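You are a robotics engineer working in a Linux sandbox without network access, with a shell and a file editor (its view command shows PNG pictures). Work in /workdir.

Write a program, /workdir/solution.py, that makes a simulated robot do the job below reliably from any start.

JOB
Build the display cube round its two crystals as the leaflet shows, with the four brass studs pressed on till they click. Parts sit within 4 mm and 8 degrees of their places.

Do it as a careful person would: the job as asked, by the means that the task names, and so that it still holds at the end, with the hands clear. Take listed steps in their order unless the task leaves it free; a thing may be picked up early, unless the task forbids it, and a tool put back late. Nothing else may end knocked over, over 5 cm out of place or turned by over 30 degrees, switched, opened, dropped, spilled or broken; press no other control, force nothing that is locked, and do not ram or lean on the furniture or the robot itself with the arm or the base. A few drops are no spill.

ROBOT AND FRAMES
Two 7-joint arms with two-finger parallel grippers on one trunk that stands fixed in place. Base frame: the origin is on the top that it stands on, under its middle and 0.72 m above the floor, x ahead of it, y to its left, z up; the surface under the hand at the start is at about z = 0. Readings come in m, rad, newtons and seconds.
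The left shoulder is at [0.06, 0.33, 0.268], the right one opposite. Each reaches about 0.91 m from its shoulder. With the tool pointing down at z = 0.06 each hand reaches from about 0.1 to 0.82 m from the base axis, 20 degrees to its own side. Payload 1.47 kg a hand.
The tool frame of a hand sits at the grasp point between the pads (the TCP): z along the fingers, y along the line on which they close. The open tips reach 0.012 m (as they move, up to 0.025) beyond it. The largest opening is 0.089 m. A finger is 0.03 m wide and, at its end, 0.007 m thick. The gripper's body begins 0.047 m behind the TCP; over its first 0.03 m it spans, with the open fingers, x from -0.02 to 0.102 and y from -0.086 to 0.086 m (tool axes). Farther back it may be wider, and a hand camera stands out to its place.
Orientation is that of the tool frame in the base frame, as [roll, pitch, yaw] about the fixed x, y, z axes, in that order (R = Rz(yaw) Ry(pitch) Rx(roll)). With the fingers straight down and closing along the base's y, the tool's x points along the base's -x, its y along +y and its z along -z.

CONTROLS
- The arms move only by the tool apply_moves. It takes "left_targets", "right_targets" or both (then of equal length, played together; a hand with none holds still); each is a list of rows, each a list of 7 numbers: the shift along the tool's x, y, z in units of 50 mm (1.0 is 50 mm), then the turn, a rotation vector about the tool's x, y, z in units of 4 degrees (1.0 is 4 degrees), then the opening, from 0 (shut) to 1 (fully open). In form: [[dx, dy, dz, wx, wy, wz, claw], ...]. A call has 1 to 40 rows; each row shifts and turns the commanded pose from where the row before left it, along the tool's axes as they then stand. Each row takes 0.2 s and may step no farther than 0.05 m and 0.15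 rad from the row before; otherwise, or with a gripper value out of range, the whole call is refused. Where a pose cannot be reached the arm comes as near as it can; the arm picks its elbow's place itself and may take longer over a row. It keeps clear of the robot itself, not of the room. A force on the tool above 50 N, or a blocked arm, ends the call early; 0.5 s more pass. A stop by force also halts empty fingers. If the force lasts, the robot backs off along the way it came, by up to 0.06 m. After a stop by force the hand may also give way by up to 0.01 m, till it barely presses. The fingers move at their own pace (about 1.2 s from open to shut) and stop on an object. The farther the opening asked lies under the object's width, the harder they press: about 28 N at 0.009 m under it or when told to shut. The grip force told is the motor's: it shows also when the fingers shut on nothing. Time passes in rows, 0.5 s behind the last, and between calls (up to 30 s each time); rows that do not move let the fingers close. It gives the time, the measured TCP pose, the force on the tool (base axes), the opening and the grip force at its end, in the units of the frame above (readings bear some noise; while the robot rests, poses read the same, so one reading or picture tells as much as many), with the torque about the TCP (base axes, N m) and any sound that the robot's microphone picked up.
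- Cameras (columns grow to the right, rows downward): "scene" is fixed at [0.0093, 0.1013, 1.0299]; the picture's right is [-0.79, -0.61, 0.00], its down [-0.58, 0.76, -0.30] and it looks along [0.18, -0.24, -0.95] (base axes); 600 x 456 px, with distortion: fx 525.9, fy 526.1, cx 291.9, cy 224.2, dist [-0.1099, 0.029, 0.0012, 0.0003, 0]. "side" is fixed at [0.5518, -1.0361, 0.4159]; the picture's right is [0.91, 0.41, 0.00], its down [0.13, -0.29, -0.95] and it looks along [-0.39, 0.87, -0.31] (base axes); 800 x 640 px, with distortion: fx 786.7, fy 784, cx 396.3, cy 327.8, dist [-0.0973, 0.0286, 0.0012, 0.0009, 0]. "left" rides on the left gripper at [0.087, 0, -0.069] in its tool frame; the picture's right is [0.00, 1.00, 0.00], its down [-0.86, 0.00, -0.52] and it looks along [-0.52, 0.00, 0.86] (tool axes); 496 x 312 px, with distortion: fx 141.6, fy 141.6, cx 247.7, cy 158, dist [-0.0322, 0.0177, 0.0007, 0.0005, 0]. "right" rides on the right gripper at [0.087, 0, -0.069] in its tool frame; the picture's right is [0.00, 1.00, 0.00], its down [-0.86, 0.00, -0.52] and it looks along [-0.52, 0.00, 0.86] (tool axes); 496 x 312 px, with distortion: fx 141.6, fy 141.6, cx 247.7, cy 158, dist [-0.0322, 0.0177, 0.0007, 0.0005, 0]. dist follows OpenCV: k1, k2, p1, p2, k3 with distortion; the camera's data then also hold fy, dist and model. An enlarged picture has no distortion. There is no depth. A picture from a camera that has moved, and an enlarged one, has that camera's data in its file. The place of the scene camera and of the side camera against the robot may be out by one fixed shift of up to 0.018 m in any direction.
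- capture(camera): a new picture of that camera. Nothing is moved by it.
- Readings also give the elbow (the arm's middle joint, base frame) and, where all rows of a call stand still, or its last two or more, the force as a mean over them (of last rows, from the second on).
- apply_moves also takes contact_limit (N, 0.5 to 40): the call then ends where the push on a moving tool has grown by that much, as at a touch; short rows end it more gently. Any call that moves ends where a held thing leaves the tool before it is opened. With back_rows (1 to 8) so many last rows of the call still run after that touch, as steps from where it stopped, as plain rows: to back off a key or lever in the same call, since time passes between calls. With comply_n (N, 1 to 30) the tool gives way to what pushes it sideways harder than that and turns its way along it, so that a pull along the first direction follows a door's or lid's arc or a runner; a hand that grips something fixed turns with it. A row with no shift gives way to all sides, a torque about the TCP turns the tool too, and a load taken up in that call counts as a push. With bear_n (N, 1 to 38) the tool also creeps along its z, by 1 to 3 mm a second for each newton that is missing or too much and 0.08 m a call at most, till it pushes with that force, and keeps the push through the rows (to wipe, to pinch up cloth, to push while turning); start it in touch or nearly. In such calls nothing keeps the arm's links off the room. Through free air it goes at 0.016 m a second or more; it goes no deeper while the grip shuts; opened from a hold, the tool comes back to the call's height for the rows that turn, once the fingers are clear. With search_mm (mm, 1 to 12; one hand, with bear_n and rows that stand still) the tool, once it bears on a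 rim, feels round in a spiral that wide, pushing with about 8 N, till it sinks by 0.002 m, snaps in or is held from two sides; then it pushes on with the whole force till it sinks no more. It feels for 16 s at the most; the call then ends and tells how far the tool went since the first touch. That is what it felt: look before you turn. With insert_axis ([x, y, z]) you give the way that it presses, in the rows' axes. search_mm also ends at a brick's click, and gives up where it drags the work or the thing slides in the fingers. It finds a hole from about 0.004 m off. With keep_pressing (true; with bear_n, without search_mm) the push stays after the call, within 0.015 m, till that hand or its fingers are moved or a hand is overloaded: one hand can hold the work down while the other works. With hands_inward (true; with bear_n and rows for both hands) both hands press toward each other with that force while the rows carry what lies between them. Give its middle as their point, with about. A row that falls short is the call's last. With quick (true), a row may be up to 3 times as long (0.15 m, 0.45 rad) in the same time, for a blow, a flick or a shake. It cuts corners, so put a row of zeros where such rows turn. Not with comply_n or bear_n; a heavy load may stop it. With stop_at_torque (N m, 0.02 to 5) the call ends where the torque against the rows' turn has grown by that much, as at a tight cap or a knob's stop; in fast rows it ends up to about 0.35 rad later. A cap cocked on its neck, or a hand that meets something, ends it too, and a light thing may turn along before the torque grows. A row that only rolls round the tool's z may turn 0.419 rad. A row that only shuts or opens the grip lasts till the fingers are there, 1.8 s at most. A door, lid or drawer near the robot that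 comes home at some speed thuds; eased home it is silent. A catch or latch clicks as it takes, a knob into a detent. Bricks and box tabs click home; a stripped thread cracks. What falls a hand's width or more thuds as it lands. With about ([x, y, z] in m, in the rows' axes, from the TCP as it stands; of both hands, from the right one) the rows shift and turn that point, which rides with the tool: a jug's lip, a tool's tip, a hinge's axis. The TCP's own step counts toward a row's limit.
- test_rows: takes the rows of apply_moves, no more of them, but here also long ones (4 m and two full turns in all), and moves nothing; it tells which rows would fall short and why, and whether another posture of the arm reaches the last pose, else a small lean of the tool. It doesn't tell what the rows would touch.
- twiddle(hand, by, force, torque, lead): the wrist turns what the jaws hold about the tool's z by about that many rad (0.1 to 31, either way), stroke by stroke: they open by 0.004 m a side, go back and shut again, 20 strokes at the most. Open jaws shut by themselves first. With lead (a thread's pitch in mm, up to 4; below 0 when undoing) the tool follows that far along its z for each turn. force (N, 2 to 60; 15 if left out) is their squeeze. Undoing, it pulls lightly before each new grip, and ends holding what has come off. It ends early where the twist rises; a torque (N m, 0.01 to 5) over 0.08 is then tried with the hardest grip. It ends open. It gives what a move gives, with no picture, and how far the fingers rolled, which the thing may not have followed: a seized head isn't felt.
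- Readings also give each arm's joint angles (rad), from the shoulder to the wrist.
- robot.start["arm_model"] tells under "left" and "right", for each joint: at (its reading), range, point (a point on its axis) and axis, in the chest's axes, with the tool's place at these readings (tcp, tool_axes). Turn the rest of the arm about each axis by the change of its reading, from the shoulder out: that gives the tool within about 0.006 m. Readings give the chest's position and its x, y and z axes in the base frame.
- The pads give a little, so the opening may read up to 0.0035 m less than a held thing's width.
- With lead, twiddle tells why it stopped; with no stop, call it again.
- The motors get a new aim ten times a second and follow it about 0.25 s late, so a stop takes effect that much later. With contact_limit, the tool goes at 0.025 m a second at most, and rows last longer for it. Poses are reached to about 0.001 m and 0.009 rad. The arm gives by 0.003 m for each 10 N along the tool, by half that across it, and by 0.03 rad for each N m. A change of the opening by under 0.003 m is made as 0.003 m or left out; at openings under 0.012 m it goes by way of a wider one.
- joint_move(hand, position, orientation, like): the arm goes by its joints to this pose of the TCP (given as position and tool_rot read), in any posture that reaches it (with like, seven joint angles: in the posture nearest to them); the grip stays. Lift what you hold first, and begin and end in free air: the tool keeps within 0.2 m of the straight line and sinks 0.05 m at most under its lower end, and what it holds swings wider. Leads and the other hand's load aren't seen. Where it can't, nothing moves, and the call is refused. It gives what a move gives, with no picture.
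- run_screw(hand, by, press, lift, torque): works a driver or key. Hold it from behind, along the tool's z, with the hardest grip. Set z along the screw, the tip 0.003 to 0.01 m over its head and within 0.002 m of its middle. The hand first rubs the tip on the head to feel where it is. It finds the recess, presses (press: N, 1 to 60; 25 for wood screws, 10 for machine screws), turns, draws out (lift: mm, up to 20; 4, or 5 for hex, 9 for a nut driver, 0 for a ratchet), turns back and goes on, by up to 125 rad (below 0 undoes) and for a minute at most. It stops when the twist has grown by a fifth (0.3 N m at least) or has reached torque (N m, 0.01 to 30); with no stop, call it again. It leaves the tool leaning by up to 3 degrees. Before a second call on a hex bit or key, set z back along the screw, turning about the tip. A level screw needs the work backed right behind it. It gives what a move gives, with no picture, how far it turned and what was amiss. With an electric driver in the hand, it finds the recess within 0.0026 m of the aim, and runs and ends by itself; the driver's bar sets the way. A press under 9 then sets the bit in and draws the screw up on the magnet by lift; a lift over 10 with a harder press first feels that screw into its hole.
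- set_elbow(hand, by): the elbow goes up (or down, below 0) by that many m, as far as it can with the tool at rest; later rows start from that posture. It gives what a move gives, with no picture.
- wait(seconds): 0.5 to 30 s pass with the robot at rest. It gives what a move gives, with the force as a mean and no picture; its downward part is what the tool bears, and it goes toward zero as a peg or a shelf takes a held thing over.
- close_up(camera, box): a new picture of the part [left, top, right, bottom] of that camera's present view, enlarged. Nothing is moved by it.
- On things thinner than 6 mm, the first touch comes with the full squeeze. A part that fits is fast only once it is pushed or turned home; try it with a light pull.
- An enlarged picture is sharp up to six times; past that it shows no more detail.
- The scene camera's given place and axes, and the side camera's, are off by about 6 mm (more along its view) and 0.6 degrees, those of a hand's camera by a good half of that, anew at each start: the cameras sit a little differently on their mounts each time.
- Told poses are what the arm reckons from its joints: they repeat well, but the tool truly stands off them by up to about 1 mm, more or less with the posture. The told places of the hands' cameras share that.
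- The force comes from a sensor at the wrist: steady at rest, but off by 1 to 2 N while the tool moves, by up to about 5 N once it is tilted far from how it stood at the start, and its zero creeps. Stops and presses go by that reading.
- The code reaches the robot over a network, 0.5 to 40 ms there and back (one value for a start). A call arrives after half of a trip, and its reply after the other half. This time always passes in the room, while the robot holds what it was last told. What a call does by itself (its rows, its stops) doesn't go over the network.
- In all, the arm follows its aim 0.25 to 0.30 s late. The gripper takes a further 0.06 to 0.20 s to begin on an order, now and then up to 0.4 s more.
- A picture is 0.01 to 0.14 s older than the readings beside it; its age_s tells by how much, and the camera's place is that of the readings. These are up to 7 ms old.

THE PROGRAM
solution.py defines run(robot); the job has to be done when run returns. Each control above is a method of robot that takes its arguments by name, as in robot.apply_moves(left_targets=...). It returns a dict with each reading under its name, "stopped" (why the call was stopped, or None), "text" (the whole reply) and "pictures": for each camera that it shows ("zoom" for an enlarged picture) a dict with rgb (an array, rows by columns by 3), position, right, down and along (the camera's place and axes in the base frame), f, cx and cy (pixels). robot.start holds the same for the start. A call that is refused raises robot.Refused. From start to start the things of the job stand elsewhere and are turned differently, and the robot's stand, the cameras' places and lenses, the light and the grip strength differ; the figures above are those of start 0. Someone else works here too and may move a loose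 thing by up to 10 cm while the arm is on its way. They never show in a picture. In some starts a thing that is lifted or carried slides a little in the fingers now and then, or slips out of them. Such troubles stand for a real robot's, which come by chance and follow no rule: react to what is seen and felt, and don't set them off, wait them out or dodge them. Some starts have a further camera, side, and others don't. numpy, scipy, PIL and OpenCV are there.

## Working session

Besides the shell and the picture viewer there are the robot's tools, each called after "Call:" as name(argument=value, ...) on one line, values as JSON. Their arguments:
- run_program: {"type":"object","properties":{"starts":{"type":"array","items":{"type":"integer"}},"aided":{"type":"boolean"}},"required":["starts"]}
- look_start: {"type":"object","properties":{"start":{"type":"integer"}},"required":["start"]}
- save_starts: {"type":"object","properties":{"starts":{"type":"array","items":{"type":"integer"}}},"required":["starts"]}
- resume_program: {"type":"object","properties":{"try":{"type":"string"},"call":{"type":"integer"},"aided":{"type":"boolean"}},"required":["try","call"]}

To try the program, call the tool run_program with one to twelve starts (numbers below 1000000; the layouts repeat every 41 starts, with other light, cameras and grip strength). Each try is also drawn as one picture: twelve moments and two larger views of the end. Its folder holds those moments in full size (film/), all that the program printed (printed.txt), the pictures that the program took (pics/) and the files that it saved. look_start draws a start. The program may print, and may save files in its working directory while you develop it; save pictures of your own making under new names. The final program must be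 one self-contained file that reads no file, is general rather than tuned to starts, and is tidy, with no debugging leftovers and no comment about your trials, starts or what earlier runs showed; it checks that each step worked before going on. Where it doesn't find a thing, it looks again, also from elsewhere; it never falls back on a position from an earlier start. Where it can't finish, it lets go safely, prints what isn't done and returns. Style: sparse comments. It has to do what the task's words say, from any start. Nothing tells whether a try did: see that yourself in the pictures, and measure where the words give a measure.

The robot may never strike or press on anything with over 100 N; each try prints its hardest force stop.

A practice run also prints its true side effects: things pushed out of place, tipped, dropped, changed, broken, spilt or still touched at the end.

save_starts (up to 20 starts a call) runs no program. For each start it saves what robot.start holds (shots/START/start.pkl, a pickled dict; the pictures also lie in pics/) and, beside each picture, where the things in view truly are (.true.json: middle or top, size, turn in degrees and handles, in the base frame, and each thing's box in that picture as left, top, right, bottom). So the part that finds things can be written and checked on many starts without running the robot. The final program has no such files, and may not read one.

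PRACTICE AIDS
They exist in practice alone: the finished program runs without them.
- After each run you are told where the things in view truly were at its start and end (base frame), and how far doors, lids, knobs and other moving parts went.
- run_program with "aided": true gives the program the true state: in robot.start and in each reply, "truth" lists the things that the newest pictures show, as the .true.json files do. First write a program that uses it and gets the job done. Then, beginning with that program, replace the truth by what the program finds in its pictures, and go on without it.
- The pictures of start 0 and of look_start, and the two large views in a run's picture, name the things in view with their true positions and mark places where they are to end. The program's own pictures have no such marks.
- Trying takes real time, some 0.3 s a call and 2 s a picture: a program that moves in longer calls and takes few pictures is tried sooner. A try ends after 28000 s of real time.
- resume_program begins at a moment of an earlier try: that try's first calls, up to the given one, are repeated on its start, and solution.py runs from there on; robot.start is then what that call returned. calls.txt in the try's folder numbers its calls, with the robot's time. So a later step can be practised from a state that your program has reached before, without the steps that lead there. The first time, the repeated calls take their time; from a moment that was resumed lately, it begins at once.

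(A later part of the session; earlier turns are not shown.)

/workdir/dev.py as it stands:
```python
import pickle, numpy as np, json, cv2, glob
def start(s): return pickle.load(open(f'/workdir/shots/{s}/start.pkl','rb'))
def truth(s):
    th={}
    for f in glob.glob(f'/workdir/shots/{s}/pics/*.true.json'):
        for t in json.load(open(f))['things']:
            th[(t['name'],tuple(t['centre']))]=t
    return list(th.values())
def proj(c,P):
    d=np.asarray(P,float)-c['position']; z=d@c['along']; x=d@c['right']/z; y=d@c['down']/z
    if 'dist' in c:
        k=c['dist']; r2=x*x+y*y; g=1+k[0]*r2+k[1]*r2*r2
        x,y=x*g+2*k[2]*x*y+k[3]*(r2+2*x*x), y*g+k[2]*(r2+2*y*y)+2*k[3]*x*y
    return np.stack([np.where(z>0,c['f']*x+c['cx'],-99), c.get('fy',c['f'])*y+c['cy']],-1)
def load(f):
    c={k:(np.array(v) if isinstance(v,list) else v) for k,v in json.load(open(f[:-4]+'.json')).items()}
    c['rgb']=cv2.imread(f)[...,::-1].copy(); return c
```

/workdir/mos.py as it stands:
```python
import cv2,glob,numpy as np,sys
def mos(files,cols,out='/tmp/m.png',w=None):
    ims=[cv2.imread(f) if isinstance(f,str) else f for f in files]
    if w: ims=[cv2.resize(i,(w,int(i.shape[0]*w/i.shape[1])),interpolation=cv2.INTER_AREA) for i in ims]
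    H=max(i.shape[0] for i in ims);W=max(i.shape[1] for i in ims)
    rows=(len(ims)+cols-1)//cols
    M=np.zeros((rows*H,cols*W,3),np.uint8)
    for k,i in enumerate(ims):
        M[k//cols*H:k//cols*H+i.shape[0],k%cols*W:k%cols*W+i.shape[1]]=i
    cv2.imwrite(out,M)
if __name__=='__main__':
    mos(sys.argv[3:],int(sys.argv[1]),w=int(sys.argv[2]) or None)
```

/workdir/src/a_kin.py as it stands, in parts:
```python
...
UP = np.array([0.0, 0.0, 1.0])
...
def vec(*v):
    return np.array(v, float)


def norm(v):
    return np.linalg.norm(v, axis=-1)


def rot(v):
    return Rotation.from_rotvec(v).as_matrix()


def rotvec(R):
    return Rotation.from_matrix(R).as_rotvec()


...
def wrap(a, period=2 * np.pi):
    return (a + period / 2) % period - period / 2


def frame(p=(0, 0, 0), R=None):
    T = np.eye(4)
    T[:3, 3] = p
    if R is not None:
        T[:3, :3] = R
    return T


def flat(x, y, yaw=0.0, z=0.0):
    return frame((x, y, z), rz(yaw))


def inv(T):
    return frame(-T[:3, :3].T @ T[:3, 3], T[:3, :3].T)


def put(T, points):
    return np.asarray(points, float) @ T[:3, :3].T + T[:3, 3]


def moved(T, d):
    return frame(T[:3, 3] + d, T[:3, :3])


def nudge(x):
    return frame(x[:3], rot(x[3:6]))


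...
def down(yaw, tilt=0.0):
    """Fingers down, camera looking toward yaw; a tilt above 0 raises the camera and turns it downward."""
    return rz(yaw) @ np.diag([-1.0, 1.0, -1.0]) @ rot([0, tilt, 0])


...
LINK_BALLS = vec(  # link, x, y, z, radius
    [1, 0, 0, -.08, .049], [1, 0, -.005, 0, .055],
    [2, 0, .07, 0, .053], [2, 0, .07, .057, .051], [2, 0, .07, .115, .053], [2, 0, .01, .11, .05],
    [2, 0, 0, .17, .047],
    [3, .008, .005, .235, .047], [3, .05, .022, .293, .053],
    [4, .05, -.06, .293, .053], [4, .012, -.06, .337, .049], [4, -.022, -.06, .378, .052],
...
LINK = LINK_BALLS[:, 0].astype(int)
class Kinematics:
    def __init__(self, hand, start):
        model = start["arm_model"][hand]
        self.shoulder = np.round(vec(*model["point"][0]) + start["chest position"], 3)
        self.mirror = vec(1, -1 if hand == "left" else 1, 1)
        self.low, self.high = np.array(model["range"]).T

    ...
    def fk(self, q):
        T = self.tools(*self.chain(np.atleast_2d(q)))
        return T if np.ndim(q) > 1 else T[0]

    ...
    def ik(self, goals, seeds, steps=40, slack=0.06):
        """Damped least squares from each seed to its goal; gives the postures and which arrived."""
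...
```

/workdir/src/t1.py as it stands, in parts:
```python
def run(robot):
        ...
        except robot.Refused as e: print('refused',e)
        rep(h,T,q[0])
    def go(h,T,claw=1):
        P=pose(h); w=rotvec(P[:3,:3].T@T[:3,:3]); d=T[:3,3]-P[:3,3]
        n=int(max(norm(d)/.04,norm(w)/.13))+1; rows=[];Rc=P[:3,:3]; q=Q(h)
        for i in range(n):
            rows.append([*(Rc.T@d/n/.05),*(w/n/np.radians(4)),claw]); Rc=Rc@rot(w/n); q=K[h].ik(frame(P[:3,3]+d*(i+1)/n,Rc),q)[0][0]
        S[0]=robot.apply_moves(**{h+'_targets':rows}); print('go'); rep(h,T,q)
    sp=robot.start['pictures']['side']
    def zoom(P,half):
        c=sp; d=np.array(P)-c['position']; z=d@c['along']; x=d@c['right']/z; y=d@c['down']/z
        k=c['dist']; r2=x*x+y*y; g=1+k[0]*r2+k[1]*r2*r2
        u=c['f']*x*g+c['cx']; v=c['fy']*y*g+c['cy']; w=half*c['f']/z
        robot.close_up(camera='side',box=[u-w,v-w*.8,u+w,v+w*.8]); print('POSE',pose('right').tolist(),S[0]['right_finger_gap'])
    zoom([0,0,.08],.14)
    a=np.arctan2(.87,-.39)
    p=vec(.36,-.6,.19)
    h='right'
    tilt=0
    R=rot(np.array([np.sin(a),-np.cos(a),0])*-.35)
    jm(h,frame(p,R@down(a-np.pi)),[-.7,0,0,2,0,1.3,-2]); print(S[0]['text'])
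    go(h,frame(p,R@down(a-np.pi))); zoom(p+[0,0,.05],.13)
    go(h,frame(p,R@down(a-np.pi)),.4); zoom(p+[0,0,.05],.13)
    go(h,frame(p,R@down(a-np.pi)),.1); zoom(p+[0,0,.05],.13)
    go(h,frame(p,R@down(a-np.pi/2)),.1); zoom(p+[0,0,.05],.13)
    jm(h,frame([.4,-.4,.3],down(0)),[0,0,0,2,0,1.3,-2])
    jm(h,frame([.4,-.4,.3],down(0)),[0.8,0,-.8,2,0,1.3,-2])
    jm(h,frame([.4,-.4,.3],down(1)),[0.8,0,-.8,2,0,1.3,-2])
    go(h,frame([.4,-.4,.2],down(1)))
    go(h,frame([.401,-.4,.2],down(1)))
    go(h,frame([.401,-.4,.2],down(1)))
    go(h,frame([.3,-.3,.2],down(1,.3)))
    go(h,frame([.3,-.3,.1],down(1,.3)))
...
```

View /tmp/m.png

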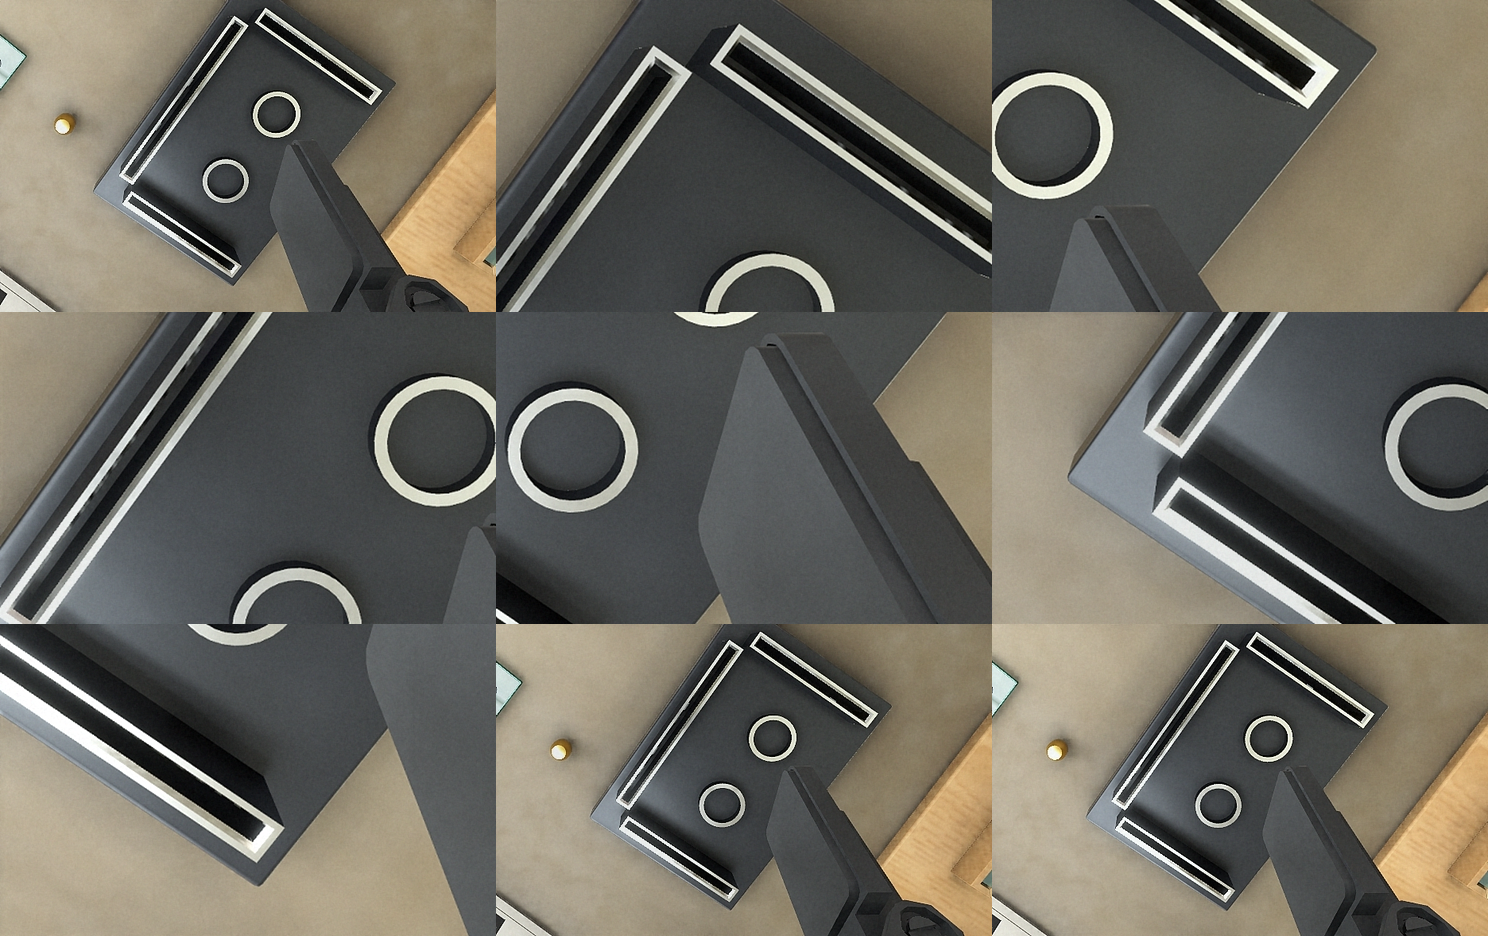

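```bash
cd /workdir
cat > src/b_plan.py <<'E'


def tip_of(gap):
    """How far the finger tips reach past the TCP."""
    return np.sqrt(.055 ** 2 - (gap / 2 - .009) ** 2) - .030


def hand_balls(gap):
    tip, half = tip_of(gap), gap / 2
    wide = gap / MAX_GAP
    elbow = vec(.046 + .031 * wide, -.047 - .025 * wide ** 2)
    balls = [[.086, 0, -.079, .021], [.058, 0, -.102, .012], [-.04, 0, -.103, .026], [0, 0, -.15, .043]]
    for s in (-1, 1):
        balls += [[x, s * (half + .0035), tip - .0038, .0038] for x in (-.012, -.004, .004, .012)]
        balls += [[x, s * (half + .0085), tip - z, .0085] for x in (-.007, .007) for z in (.016, .03, .044)]
        balls += [[0, s * elbow[0], elbow[1], .013],
                  [0, s * (elbow[0] + half + .012) / 2, (elbow[1] + tip - .047) / 2, .013],
                  [0, s * .017, -.112, .04], [.008, s * .025, -.07, .028], [-.008, s * .025, -.07, .028]]
    return vec(*balls)


def block(T, centre, size, round_=0.0):
    """An obstacle: a box with its upright edges rounded."""
    return inv(T @ frame(centre)), vec(*size) / 2, round_


def drum(T, z0, z1, radius):
    return block(T, (0, 0, (z0 + z1) / 2), (2 * radius, 2 * radius, z1 - z0), radius)


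def distance(obstacle, points):
    back, half, r = obstacle
    d = np.abs(put(back, points)) - half
    x, y = d[..., 0] + r, d[..., 1] + r
    side = np.hypot(np.maximum(x, 0), np.maximum(y, 0)) + np.minimum(np.maximum(x, y), 0) - r
    z = d[..., 2]
    return np.hypot(np.maximum(side, 0), np.maximum(z, 0)) + np.minimum(np.maximum(side, z), 0)


def stand_blocks(shoulders):
    blocks = [drum(frame(), 0, .047, .049), drum(frame(), 0, .09, .04),
              block(frame(), (-.008, 0, .1), (.17, .054, .026), .005),
              drum(frame((.006, 0, .1), rot([0, -.22, 0])), 0, .8, .023),
              block(frame(), (-.13, 0, .8), (.16, .2, .16))]
    for x, y, _ in shoulders:
        blocks += [drum(flat(x, y), 0, .17, .048), drum(flat(x, y), 0, .013, .064),
                   block(flat(x, y), (-.06, 0, .03), (.07, .055, .04))]
    return blocks


# ---------------------------------------------------------------- motion

MAX_GAP = .0888
JOINT_MARGIN = .16


class Space:
    """What one arm has to keep clear of, at one moment."""

    def __init__(self, arm, things, gap=None, load=None, margin=.004):
        self.kin, self.things, self.margin = arm.kin, things, margin
        self.stand = arm.stand
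        self.hand = hand_balls(arm.gap if gap is None else gap)
        self.fingers = len(self.hand)
        if load is not None:
            self.hand = np.vstack([self.hand, load])
        other = arm.other
        centres, T = other.kin.balls(other.q)
        grip = hand_balls(other.gap)
        self.other = np.vstack([np.c_[centres[0], LINK_BALLS[:, 4]],
                                np.c_[put(T[0], grip[:, :3]), grip[:, 3]][grip[:, 3] > .01]])

    def hand_points(self, T):
        return np.einsum("nij,kj->nki", T[:, :3, :3], self.hand[:, :3]) + T[:, None, :3, 3]

    @staticmethod
    def apart(points, radii, blocks):
        room = np.full(len(points), 1.0)
        low, high = points.min((0, 1)), points.max((0, 1))
        for b in blocks:
            if distance(b, (low + high) / 2) < norm(high - low) / 2 + .12:
                room = np.minimum(room, (distance(b, points) - radii).min(1))
        return room

    def hand_room(self, T):
        """Clearance of the gripper and its load beyond the margin; below 0 is too close."""
        points, r = self.hand_points(T), self.hand[:, 3]
        spare = np.where(r > .01, .004, 0) + self.margin
        floor = (points[..., 2] - r - np.where(r > .01, .008, self.margin - .004))[:, :self.fingers].min(1)
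        if self.margin > .005:
            floor = np.minimum(floor, (points[..., 2] - r).min(1) - self.margin)
        return np.minimum.reduce([self.apart(points, r + spare, self.things),
                                  self.apart(points, r + np.maximum(spare, .005), self.stand),
                                  np.where(floor > 0, 1, floor)])

    def room(self, q):
        q = np.atleast_2d(q)
        links, T = self.kin.balls(q)
        r = LINK_BALLS[:, 4]
        big = self.hand[:, 3] > .008
        moving = np.concatenate([links, self.hand_points(T)[:, big]], 1)
        size = np.r_[r, self.hand[big, 3]]
        index = np.r_[LINK, np.full(big.sum(), 7)]
        arm = LINK >= 2
        rooms = [self.hand_room(T), links[:, arm, 2].min(1) - .08,
                 self.apart(links[:, arm], r[arm] + .012, self.things),
                 self.apart(links[:, arm], r[arm] + .008, self.stand),
                 (norm(moving[:, :, None] - self.other[:, :3]) - size[:, None] - self.other[:, 3]).min((1, 2)) - .02]
        for near, far in ((LINK <= 2, index >= 5), (LINK == 1, index == 4), ((LINK == 3) | (LINK == 4), index == 7)):
            gaps = norm(links[:, near, None] - moving[:, None, far]) - r[near, None] - size[far]
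            rooms.append(gaps.min((1, 2)) - .008)
        return np.minimum.reduce(rooms)

    def postures(self, goals, now):
        """For each goal, clear postures that reach it: (goal's index, posture, cost), cheapest first."""
        kin = self.kin
        seeds, owner = [], []
        for i, T in enumerate(goals):
            x, y, _ = (put(T, [0, 0, -.24]) - kin.shoulder) * kin.mirror
            heading, reach = np.arctan2(y, x), np.hypot(x, y)
            lean, bend = np.interp(reach, [.1, .4, .7], [-.6, .1, 1.1]), np.interp(reach, [.1, .4, .7], [2.8, 2.1, .7])
            trials = [[heading - s, lean, s, bend, 0, 1.2, 0] for s in (0, .7, -.7)]
            trials += [[heading - s * .6, .9, s * 1.7, bend, -s * .9, 1.5, 0] for s in (1, -1)]
            seeds += trials + [now]
            owner += [i] * (len(trials) + 1)
        seeds, owner = np.array(seeds), np.array(owner)
        goals = np.array(goals)[owner]
        seeds[:, 0] = np.clip(wrap(seeds[:, 0]), -2.8, 2.8)
        rel = kin.fk(seeds)[:, :3, :3].transpose(0, 2, 1) @ goals[:, :3, :3]
        roll = np.arctan2(rel[:, 1, 0] - rel[:, 0, 1], rel[:, 0, 0] + rel[:, 1, 1])
        seeds[:, 6] = np.clip(wrap(seeds[:, 6] + roll * kin.mirror[1]), -2.8, 2.8)
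        q, ok = kin.ik(goals, seeds, slack=JOINT_MARGIN)
        ok &= (q[:, 3] > .5) & (np.abs(q[:, 4]) < 2.2) & (np.abs(q[:, 2]) < 2.4) & (np.abs(q[:, 5]) > .15)
        q, owner = q[ok], owner[ok]
        if not len(q):
            return []
        room = self.room(q)
        edge = np.minimum(q - kin.low, kin.high - q).min(1)
        cost = (.06 * np.abs(q - now) @ vec(1, 1, 1, 1, .6, .6, .4) + .15 * np.abs(q[:, 2]) + .1 * np.abs(q[:, 4])
                + 25 * np.maximum(.025 - room, 0) + 2 * np.maximum(.4 - edge, 0) + np.maximum(.9 - q[:, 3], 0))
        return [(owner[k], q[k], cost[k]) for k in np.argsort(cost) if room[k] > 0]

    def slide(self, q, goal):
        """The posture after a straight move to goal, or None if that isn't clear."""
        start = self.kin.fk(q)
        steps = int(max(norm(goal[:3, 3] - start[:3, 3]) / .015, norm(turn_between(start, goal)) / .1)) + 1
        path = []
        for k in range(1, steps + 1):
            new, ok = self.kin.ik(between(start, goal, k / steps), q, steps=12, slack=0)
            if not ok[0] or np.abs(new[0] - q).max() > .3:
                return None
            q = new[0]
            path.append(q)
        path = np.array(path)
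        edge = np.minimum(path - self.kin.low, self.kin.high - path).min()
        return q if edge > JOINT_MARGIN - .05 and q[3] > .4 and self.room(path).min() > 0 else None

    def route(self, start, goal, rng):
        """Clear joint-space waypoints from start to goal, or None."""
        ends = np.minimum(self.room([start, goal]), 0) - .0005

        def clear(a, b):
            n = int(np.abs(b - a) @ vec(.7, .7, .4, .5, .25, .3, .1) / .02) + 2
            q = np.linspace(a, b, n)
            need = np.minimum(np.where(norm(q - start) < .5, ends[0], 0), np.where(norm(q - goal) < .5, ends[1], 0))
            upright = self.kin.fk(q)[:, 2, 2].max() < .3
            return upright and all((self.room(q[k::4]) >= need[k::4]).all() for k in range(min(4, n)))

        def shorten(path):
            out = [path[0]]
            while len(path) > 1:
                k = next(k for k in range(len(path) - 1, 0, -1) if k == 1 or clear(path[0], path[k]))
                out.append(path[k])
                path = path[k:]
            return out

        def raised(q, dz):
            up, ok = self.kin.ik(moved(self.kin.fk(q), dz * UP), q, slack=JOINT_MARGIN)
            return up[0] if ok[0] else q

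        if clear(start, goal):
            return [start, goal]
        for height in (.12, .18, .24, .32):
            path = [start, *(raised(q, max(height - self.kin.fk(q)[2, 3], 0)) for q in (start, goal)), goal]
            if all(clear(a, b) for a, b in zip(path, path[1:])):
                return shorten(path)
        trees = [([start], [-1]), ([goal], [-1])]
        low = np.maximum(np.minimum(start, goal) - .9, self.kin.low + JOINT_MARGIN)
        high = np.minimum(np.maximum(start, goal) + .9, self.kin.high - JOINT_MARGIN)

        def grow(tree, target, reach):
            k = int(np.argmin(norm(np.array(tree[0]) - target)))
            d = target - tree[0][k]
            new = tree[0][k] + d * min(1, reach / (norm(d) + 1e-9))
            if self.room(new)[0] <= 0 or not clear(tree[0][k], new):
                return False
            tree[0].append(new)
            tree[1].append(k)
            return True

        def trace(tree):
            k, path = len(tree[0]) - 1, []
            while k >= 0:
                path.append(tree[0][k])
                k = tree[1][k]
            return path

        for n in range(700):
            a, b = trees[n % 2], trees[1 - n % 2]
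            if grow(a, rng.uniform(low, high), rng.choice([.3, .6, 1.2])) and grow(b, a[0][-1], 99):
                return shorten(trace(trees[0])[::-1] + trace(trees[1])[1:])
        return None


def turn_between(A, B):
    return rotvec(A[:3, :3].T @ B[:3, :3])


def between(A, B, t):
    return frame(A[:3, 3] + t * (B[:3, 3] - A[:3, 3]), A[:3, :3] @ rot(t * turn_between(A, B)))
E
cat > src/c_arm.py <<'E'


class Arm:
    def __init__(self, robot, name):
        self.robot, self.name = robot, name
        self.kin = Kinematics(name, robot.start)
        self.other = self.stand = None
        self.mount = np.zeros(6)
        self.read(robot.start)
        self.aim = self.T
        self.claw = self.gap / MAX_GAP
        self.lens = robot.start["pictures"][name]
        self.eye = inv(self.T) @ View(self.lens).T

    def read(self, reply):
        def get(key):
            return np.array(reply[f"{self.name}_{key}"], float)

        self.T = frame(get("position"), Rotation.from_euler("xyz", get("tool_rot")).as_matrix())
        self.q, self.force, self.gap = get("joint angles"), get("force"), float(get("finger_gap"))
        self.reply = reply
        return reply

    def rows(self, rows, **options):
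        return self.read(self.robot.apply_moves(**{self.name + "_targets": rows}, **options))

    def glide(self, goal, step=.02, rest=0, **options):
        """A straight move; tells whether it ran to its end."""
        start = self.aim
        n = int(max(norm(goal[:3, 3] - start[:3, 3]) / step, norm(turn_between(start, goal)) / .1)) + 1
        n = min(n, 40 - rest)
        poses = [between(start, goal, k / n) for k in range(n + 1)] + [goal] * rest
        rows = [[*((inv(a) @ b)[:3, 3] / .05), *(turn_between(a, b) / np.radians(4)), self.claw]
                for a, b in zip(poses, poses[1:])]
        return self.arrived(goal, self.rows(rows, **options))

    def arrived(self, goal, reply):
        there = norm(self.T[:3, 3] - goal[:3, 3]) < .002 + .0004 * norm(self.force)
        there = there and norm(turn_between(self.T, goal)) < .03 and not reply["stopped"]
        self.aim = goal if there else self.T
        return there

    def swing(self, path):
        """Follows joint-space waypoints in pieces short enough to be nearly straight."""
        for a, b in zip(path, path[1:]):
            for n in range(1, 12):
                q = np.linspace(a, b, 2 * n + 1)
                p = self.kin.fk(q)[:, :3, 3]
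                if norm(p[1::2] - (p[:-1:2] + p[2::2]) / 2).max() < .025 and np.abs(b - a)[:6].max() / n < 1:
                    break
            for like in q[2::2]:
                goal = self.kin.fk(like)
                try:
                    reply = self.read(self.robot.joint_move(
                        hand=self.name, position=goal[:3, 3].tolist(), like=like.tolist(),
                        orientation=Rotation.from_matrix(goal[:3, :3]).as_euler("xyz").tolist()))
                except self.robot.Refused as refusal:
                    log("refused", refusal, like)  # DEBUG
                    return False
                if not self.arrived(goal, reply) or np.abs(self.q - like).max() > .35:
                    log("swing off", reply["stopped"], like, self.q)  # DEBUG
                    return False
        return True

    def grip(self, gap):
        self.claw = float(np.clip(gap / MAX_GAP, 0, 1))
        if self.rows([[0] * 6 + [self.claw]] * 2)["stopped"]:
            self.aim = self.T

    def rest(self):
        return self.read(self.robot.wait(seconds=.5))

    def view(self, box=None):
        if box is None:
            picture = self.robot.capture(camera=self.name)["pictures"][self.name]
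        else:
            picture = self.robot.close_up(camera=self.name, box=box)["pictures"]["zoom"]
        return View(picture, self)

    def camera_at(self, T):
        """What the camera would see with the tool at T, without a picture."""
        view = View(self.lens, self)
        view.told, view.tool = T @ self.eye, T
        return view

    def zoom(self, points):
        """An enlarged picture that holds all the points."""
        return self.view(self.camera_at(self.T).box_round(points))
E
cat > src/d_view.py <<'E'


# ---------------------------------------------------------------- pictures

class View:
    def __init__(self, picture, arm=None):
        self.rgb, self.arm = picture["rgb"], arm
        axes = np.array([picture["right"], picture["down"], picture["along"]], float).T
        self.told = frame(picture["position"], Rotation.from_matrix(axes).as_matrix())
        self.f = vec(picture["f"], picture.get("fy", picture["f"]))
        self.c = vec(picture["cx"], picture["cy"])
        self.dist = np.array(picture.get("dist", np.zeros(5)), float)
        self.size = vec(*self.rgb.shape[1::-1])
        self.tool, self.gap = (arm.T, arm.gap) if arm else (None, None)
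        self.cache = {}

    @property
    def T(self):
        return self.told @ nudge(self.arm.mount) if self.arm else self.told

    def pixels(self, points, T=None):
        p = put(inv(self.T if T is None else T), points)
        z = np.maximum(p[..., 2], 1e-4)
        x, y = np.clip(p[..., 0] / z, -2.4, 2.4), np.clip(p[..., 1] / z, -2.4, 2.4)
        k1, k2, p1, p2, _ = self.dist
        r2 = x * x + y * y
        g = 1 + k1 * r2 + k2 * r2 * r2
        uv = np.stack([x * g + 2 * p1 * x * y + p2 * (r2 + 2 * x * x),
                       y * g + p1 * (r2 + 2 * y * y) + 2 * p2 * x * y], -1) * self.f + self.c
        return np.where(p[..., 2:] > 1e-3, uv, -1e4)

    def rays(self, uv):
        K = vec([self.f[0], 0, self.c[0]], [0, self.f[1], self.c[1]], [0, 0, 1])
        xy = cv2.undistortPoints(np.array(uv, float).reshape(-1, 1, 2), K, self.dist)[:, 0]
        return np.c_[xy, np.ones(len(xy))] @ self.T[:3, :3].T

    def on_level(self, uv, z):
        d, o = self.rays(uv), self.T[:3, 3]
        return o + d * ((z - o[2]) / np.minimum(d[:, 2], -1e-3))[:, None]

    def inside(self, uv, border=2):
        return ((uv > border) & (uv < self.size - 1 - border)).all(-1)

    def box_round(self, points):
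        uv = np.clip(self.pixels(points), 0, self.size - 1)
        share = min(max(((uv.max(0) - uv.min(0) + 4) / self.size).max(), 1 / 6), .98)
        half = share * self.size / 2
        middle = np.clip((uv.max(0) + uv.min(0)) / 2, half, self.size - half)
        return [float(v) for v in (*(middle - half), *(middle + half))]
E
cat > src/dbg.py <<'E'

np.set_printoptions(precision=4,suppress=True,linewidth=170)  # DEBUG
def log(*a): print(*a)  # DEBUG
E
cat > src/t3.py <<'E'

def cube(c,h): return vec(*c)+np.array([[x,y,z] for x in(-1,1) for y in(-1,1) for z in(-1,1)])*h
def run(robot):
    L,R=Arm(robot,'left'),Arm(robot,'right'); L.other,R.other=R,L
    L.stand=R.stand=stand_blocks([L.kin.shoulder,R.kin.shoulder]); rng=np.random.default_rng(0)
    things=[block(frame(),(.75,0,.14),(.4,2,.28)),block(frame(),(0,1,.5),(3,1,2)),block(frame(),(.3,0,.0),(.3,.5,.25))]
    def go(a,T,th=things):
        sp=Space(a,th,margin=.006)
        P=sp.postures([T],a.q)
        if not P: print('no posture',T[:3,3]); return False
        path=sp.route(a.q,P[0][1],rng)
        if path is None: print('no route'); return False
        ok=a.swing(path); print(a.name,ok,len(path),a.q,a.q-P[0][1],a.reply['time']); return ok
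    def eye(p,yaw,tilt=.54):
        Rm=down(yaw,tilt); return frame(vec(*p)-Rm@vec(.087,0,-.069),Rm)
    go(L,frame((.4,.3,.35),down(0)))
    C=vec(.277,-.088,.04)
    for yaw in (.07,1.64,3.2,-1.5):
        if go(R,eye(C+[0,0,.2],yaw)):
            R.zoom(cube(C,[.1,.07,0]))
            if yaw==1.64:
                for dx in(-.06,0,.06):
                    for dy in(-.035,.035): R.zoom(cube(C+[dx,dy,0],.01))
    C=vec(.384,-.351,.005)
    if go(R,eye(C+[0,0,.2],0)):
        R.zoom(cube(C,[.055,.1,0]))
        for dx in(-.03,.03):
            for dy in(-.07,.07): R.zoom(cube(C+[dx,dy,0],.01))
    for C in ([.249,-.514,.015],[.279,-.436,.008]):
        if go(R,eye(vec(*C)+[0,0,.15],0)): R.zoom(cube(C,.01))
    go(R,frame((.3,-.5,.3),down(0)))
    C=vec(.181,.143,.11)
    for yaw in (.12,-1.45):
        if go(L,eye(C+[0,0,.17],yaw)): L.view(); L.zoom(cube(C,[.05,.05,0])); L.zoom(cube([.186,.104,.11],[.04,.01,0]))
    if go(L,eye(vec(.33,.161,.3),1.69)): L.zoom(cube([.33,.161,.11],[.01,.07,0]))
E
cat src/a_kin.py src/dbg.py src/b_plan.py src/c_arm.py src/d_view.py src/t3.py > solution.py
```

```text
(no output)
```

Call:
run_program(starts=[0])

```text
start 0: the program ran to its end; ended at 54 s after 37 calls; force stops 0; side effects: none; picture: runs/008_start0/film.png
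truly, at the start (base frame, m): cube plinth middle [0.277, -0.088, 0.02], turned -176.0 degrees; tall crystal middle [0.207, -0.242, 0.035], turned -75.0 degrees; squat crystal middle [0.434, 0.014, 0.022], turned 76.0 degrees; mirror pane middle [0.33, 0.161, 0.066], turned -83.0 degrees; side pane middle [0.176, 0.183, 0.065], turned -83.0 degrees; side pane middle [0.186, 0.104, 0.065], turned -83.0 degrees; chrome clip middle [0.073, -0.163, 0.015], turned 109.0 degrees; chrome clip middle [0.148, -0.245, 0.015], turned -45.0 degrees; chrome clip middle [0.249, -0.514, 0.015], turned 155.0 degrees; chrome clip middle [0.207, -0.306, 0.015], turned -58.0 degrees; top pane middle [0.384, -0.351, 0.014], turned 89.0 degrees; brass stud middle [0.279, -0.436, 0.008], turned 59.0 degrees; brass stud middle [0.355, -0.199, 0.008], turned -135.0 degrees; brass stud middle [0.155, -0.317, 0.008], turned -16.0 degrees; brass stud middle [0.164, -0.358, 0.008], turned -150.0 degrees; display cube leaflet middle [0.587, -0.097, 0.133], turned -89.0 degrees
truly, at the end (base frame, m): cube plinth middle [0.277, -0.088, 0.02], turned -176.0 degrees; tall crystal middle [0.207, -0.242, 0.035], turned -75.0 degrees; squat crystal middle [0.434, 0.014, 0.022], turned 76.0 degrees; mirror pane middle [0.33, 0.161, 0.066], turned -83.0 degrees; side pane middle [0.176, 0.183, 0.065], turned -83.0 degrees; side pane middle [0.186, 0.104, 0.065], turned -83.0 degrees; chrome clip middle [0.073, -0.163, 0.015], turned 109.0 degrees; chrome clip middle [0.148, -0.245, 0.015], turned -45.0 degrees; chrome clip middle [0.249, -0.514, 0.015], turned 155.0 degrees; chrome clip middle [0.207, -0.306, 0.015], turned -58.0 degrees; top pane middle [0.384, -0.351, 0.014], turned 89.0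 degrees; brass stud middle [0.279, -0.436, 0.008], turned 59.0 degrees; brass stud middle [0.355, -0.199, 0.008], turned -135.0 degrees; brass stud middle [0.155, -0.317, 0.008], turned -16.0 degrees; brass stud middle [0.164, -0.358, 0.008], turned -150.0 degrees; pane holder middle [0.231, 0.149, 0.014], turned -83.0 degrees
left True 4 [ 1.534  1.199 -2.334  2.035  0.834  1.997  2.321] [-0.008   0.0072 -0.0034 -0.0016  0.0056  0.0086 -0.0086] 15.7
no posture [ 0.316  -0.0853  0.1361]
no posture [ 0.2743 -0.0489  0.1361]
no posture [ 0.2379 -0.0903  0.1361]
no posture [ 0.2798 -0.127   0.1361]
no posture [ 0.4231 -0.351   0.1011]
right True 2 [-0.459  0.099 -0.042  2.466 -0.284  1.077  2.841] [ 0.018  -0.0024 -0.0157  0.0052 -0.0017 -0.0027  0.0058] 18.4
right True 4 [ 1.187  1.302 -1.534  2.377  0.911  1.583  2.03 ] [-0.0012 -0.0309  0.0097  0.0001 -0.0187 -0.0227  0.0207] 24.7
right True 3 [-0.632 -0.639  0.012  2.396  0.007  1.386  2.522] [-0.0157  0.0009  0.012  -0.0018  0.007   0.0024 -0.0033] 30.9
left True 4 [ 0.585 -0.377 -0.042  2.576  0.316  1.391 -2.601] [ 0.0359  0.0025 -0.0353 -0.0011 -0.0089 -0.0035  0.0085] 40.7
left True 2 [ 0.436 -0.274  0.717  2.41  -0.005  1.454  2.78 ] [-0.035  -0.0032  0.0347 -0.0019  0.0073  0.0012 -0.0071] 47.6
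left True 2 [-0.311 -0.777  0.368  2.81   0.874  1.192 -1.878] [ 0.0582  0.0135 -0.049   0.0069 -0.0287 -0.0333  0.0241] 54.4
```

```bash
cd /workdir; d=$(ls -d runs/*|tail -1); echo $d; ls $d/pics/*.png | xargs -n1 basename | tr '\n' ' '; python3 mos.py 5 380 $(ls $d/pics/*.png | grep -v 000_)
```

```text
runs/008_start0
000_left.png 000_right.png 000_scene.png 000_side.png 014_zoom.png 021_zoom.png 035_left.png 036_zoom.png 037_zoom.png 040_left.png 041_zoom.png 042_zoom.png 046_zoom.png 
```

View /tmp/m.png

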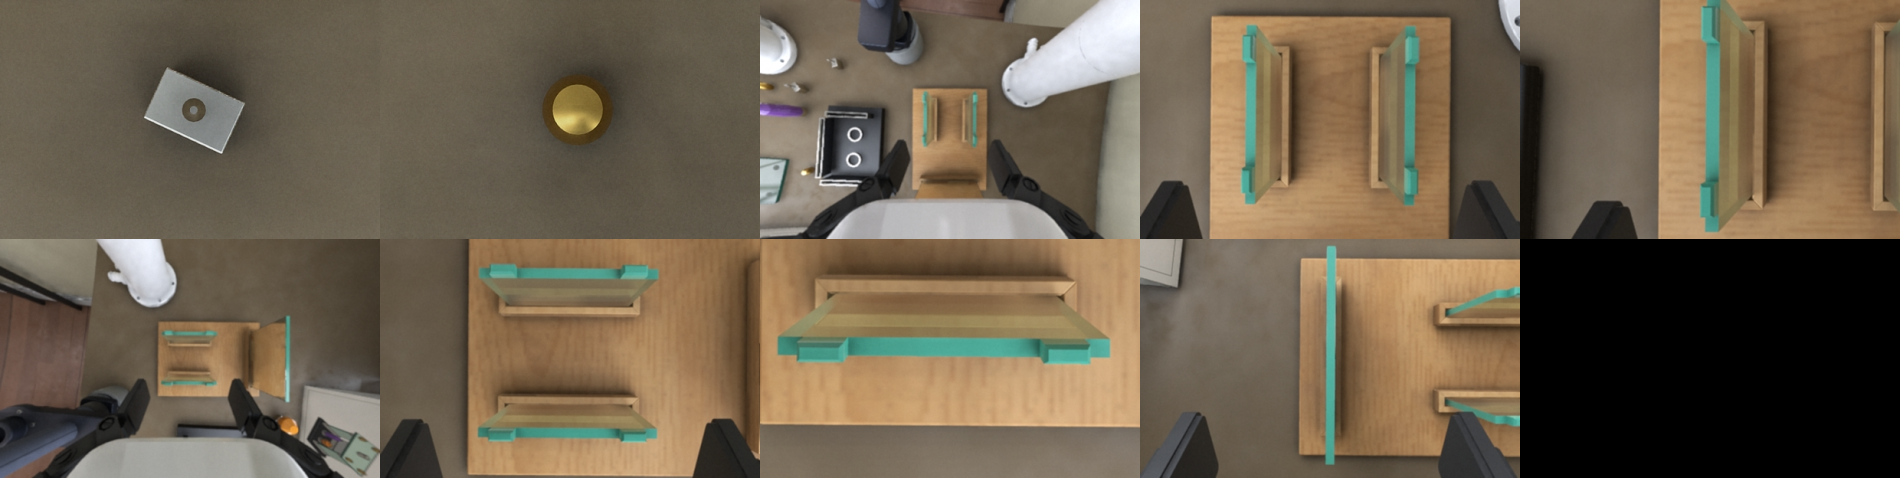

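```bash
cd /workdir; python3 - <<'E'
s=open('src/t3.py').read()
s=s.replace("block(frame(),(.3,0,.0),(.3,.5,.25))","block(frame(),(.25,.15,.0),(.26,.2,.25)),block(frame(),(.3,-.1,.0),(.3,.5,.15))").replace("(.75,0,.14),(.4,2,.28)","(.76,0,.14),(.4,2,.28)")
s=s[:s.index("    for C in ([.249")]+'''
    sp=robot.start['pictures']['side']
    for C,yaw,h in (([.249,-.514,0],np.radians(155-180),.026),([.279,-.436,0],0,.026)):
        R.grip(.04)
        go(R,frame(vec(*C)+[0,0,.13],down(yaw+np.pi/2*(C[0]<.26))))
        R.glide(moved(R.aim,[0,0,h+.002-.13])); R.zoom(cube(C,.02)); R.grip(0); print('gap',R.gap,R.reply['right_gripper_force']); R.zoom(cube(C,.02))
        R.glide(moved(R.aim,[0,0,.13])); R.zoom(cube(put(R.T,[0,0,.018]),.015))
        p=vec(.42,-.76,.2); d=sp['position']-p; d/=norm(d); yaw2=np.arctan2(d[1],d[0])
        T=frame(p,down(yaw2,-1.45))
        sp2=Space(R,things,margin=.006); P=sp2.postures([T],R.q); print(len(P))
        R.swing(sp2.route(R.q,P[0][1],rng))
        R.glide(R.aim@frame(R=rot([0,-.45,0])))
        robot.close_up(camera='side',box=View(sp).box_round(cube(put(R.T,[0,0,.02]),.015)))
        R.glide(R.aim@frame(R=rot([0,.45,0])))
        go(R,frame(vec(*C)+[0,0,.13],down(yaw+np.pi/2*(C[0]<.26))))
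        R.glide(moved(R.aim,[0,0,h-.004-.13]),contact_limit=4); print(R.reply['text'][-300:],R.T[:3,3],R.force); R.grip(.04); R.glide(moved(R.aim,[0,0,.13]))
'''
open('src/t3.py','w').write(s)
E
cat src/a_kin.py src/dbg.py src/b_plan.py src/c_arm.py src/d_view.py src/t3.py > solution.py
```

```text
(no output)
```

Call:
run_program(starts=[0])

```text
start 0: the program ran to its end; ended at 98 s after 67 calls; force stops 0; side effects: none; picture: runs/009_start0/film.png
truly, at the start (base frame, m): cube plinth middle [0.277, -0.088, 0.02], turned -176.0 degrees; tall crystal middle [0.207, -0.242, 0.035], turned -75.0 degrees; squat crystal middle [0.434, 0.014, 0.022], turned 76.0 degrees; mirror pane middle [0.33, 0.161, 0.066], turned -83.0 degrees; side pane middle [0.176, 0.183, 0.065], turned -83.0 degrees; side pane middle [0.186, 0.104, 0.065], turned -83.0 degrees; chrome clip middle [0.073, -0.163, 0.015], turned 109.0 degrees; chrome clip middle [0.148, -0.245, 0.015], turned -45.0 degrees; chrome clip middle [0.249, -0.514, 0.015], turned 155.0 degrees; chrome clip middle [0.207, -0.306, 0.015], turned -58.0 degrees; top pane middle [0.384, -0.351, 0.014], turned 89.0 degrees; brass stud middle [0.279, -0.436, 0.008], turned 59.0 degrees; brass stud middle [0.355, -0.199, 0.008], turned -135.0 degrees; brass stud middle [0.155, -0.317, 0.008], turned -16.0 degrees; brass stud middle [0.164, -0.358, 0.008], turned -150.0 degrees; display cube leaflet middle [0.587, -0.097, 0.133], turned -89.0 degrees
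truly, at the end (base frame, m): cube plinth middle [0.277, -0.088, 0.02], turned -176.0 degrees; tall crystal middle [0.207, -0.242, 0.035], turned -75.0 degrees; squat crystal middle [0.434, 0.014, 0.022], turned 76.0 degrees; mirror pane middle [0.33, 0.161, 0.066], turned -83.0 degrees; side pane middle [0.176, 0.183, 0.065], turned -83.0 degrees; side pane middle [0.186, 0.104, 0.065], turned -83.0 degrees; chrome clip middle [0.073, -0.163, 0.015], turned 109.0 degrees; chrome clip middle [0.148, -0.245, 0.015], turned -45.0 degrees; chrome clip middle [0.249, -0.514, 0.015], turned 155.0 degrees; chrome clip middle [0.207, -0.306, 0.015], turned -58.0 degrees; top pane middle [0.384, -0.351, 0.014], turned 89.0 degrees; brass stud middle [0.279, -0.436, 0.008], turned 60.0 degrees; brass stud middle [0.355, -0.199, 0.008], turned -135.0 degrees; brass stud middle [0.155, -0.317, 0.008], turned -16.0 degrees; brass stud middle [0.164, -0.358, 0.008], turned -150.0 degrees; pane holder middle [0.231, 0.149, 0.014], turned -83.0 degrees
left True 4 [ 1.534  1.196 -2.335  2.037  0.834  1.997  2.325] [-0.008   0.0042 -0.0044  0.0004  0.0056  0.0086 -0.0046] 16.8
right True 3 [-0.131  0.152  0.749  2.187  0.183  1.314 -2.66 ] [ 0.0197  0.0002 -0.0189 -0.0034  0.0025  0.0044  0.0038] 25.5
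right True 2 [-0.216  1.07   1.655  2.1   -0.972  1.915 -2.909] [-0.0058 -0.0312 -0.01    0.0034  0.0169 -0.0259 -0.0147] 28.3
right True 3 [ 1.552 -0.658 -0.372  2.937 -1.012  0.885  1.869] [-0.0783  0.0167  0.0725  0.0048  0.0402 -0.0422 -0.0281] 37.9
right True 2 [ 0.592 -0.62  -0.11   2.965  0.707  0.684 -1.679] [ 0.0106 -0.001  -0.013   0.0002 -0.0112 -0.0044  0.0079] 43.5
no posture [ 0.4231 -0.351   0.1011]
right True 2 [-0.773 -0.607  0.     2.88   0.002  0.869  1.236] [-0.001  -0.0006  0.      0.0012  0.002  -0.0002  0.0009] 50.0
gap 0.0132 27.9
4
refused it found no way there; nothing moved [-0.2684  0.2529 -0.4711  2.6012  0.305  -0.4556 -1.441 ]
right True 2 [-0.77  -0.609 -0.003  2.88  -0.003  0.869  1.237] [ 0.002  -0.0026 -0.003   0.0012 -0.003  -0.0002  0.0019] 63.4
t the tool's z of: [2.269, -5.061]
chest position: [-0.0001, -0.0, 0.2681]
chest axes: [[1.0, 0.0, 0.0], [0.0, 1.0, 0.0], [0.0, 0.0, 1.0]]
stopped in row 6 (right hand): the force on the tool changed by as much as was asked; the commanded pose now lies on the row's line, as far along as the tool got [ 0.2485 -0.5143  0.0281] [0.1 0.5 1. ]
right True 2 [-0.475 -0.714  0.028  2.939  0.021  0.913  2.677] [-0.0242 -0.0032  0.028   0.0014  0.021  -0.0018 -0.0138] 75.0
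gap 0.0161 28.2
4
refused it found no way there; nothing moved [-0.1701  0.2176 -0.4617  2.6202  0.3127 -0.441  -0.9617]
right True 2 [-0.476 -0.71   0.028  2.937  0.023  0.913  2.669] [-0.0252  0.0008  0.028  -0.0006  0.023  -0.0018 -0.0218] 89.2
t the tool's z of: [0.698, -6.283]
chest position: [-0.0001, -0.0, 0.2681]
chest axes: [[1.0, 0.0, 0.0], [0.0, 1.0, 0.0], [0.0, 0.0, 1.0]]
stopped in row 6 (right hand): the force on the tool changed by as much as was asked; the commanded pose now lies on the row's line, as far along as the tool got [ 0.2791 -0.4361  0.0272] [0.2 0.2 0.1]
```

```bash
cd /workdir; d=$(ls -d runs/*|tail -1); echo $d; ls $d/pics/*.png | xargs -n1 basename | tr '\n' ' '; python3 mos.py 5 340 $(ls $d/pics/*.png | grep -v 000_)
```

```text
runs/009_start0
000_left.png 000_right.png 000_scene.png 000_side.png 018_zoom.png 021_zoom.png 022_zoom.png 023_zoom.png 024_zoom.png 025_zoom.png 026_zoom.png 027_zoom.png 035_zoom.png 039_zoom.png 045_zoom.png 047_zoom.png 050_zoom.png 054_zoom.png 066_zoom.png 068_zoom.png 071_zoom.png 075_zoom.png 
```

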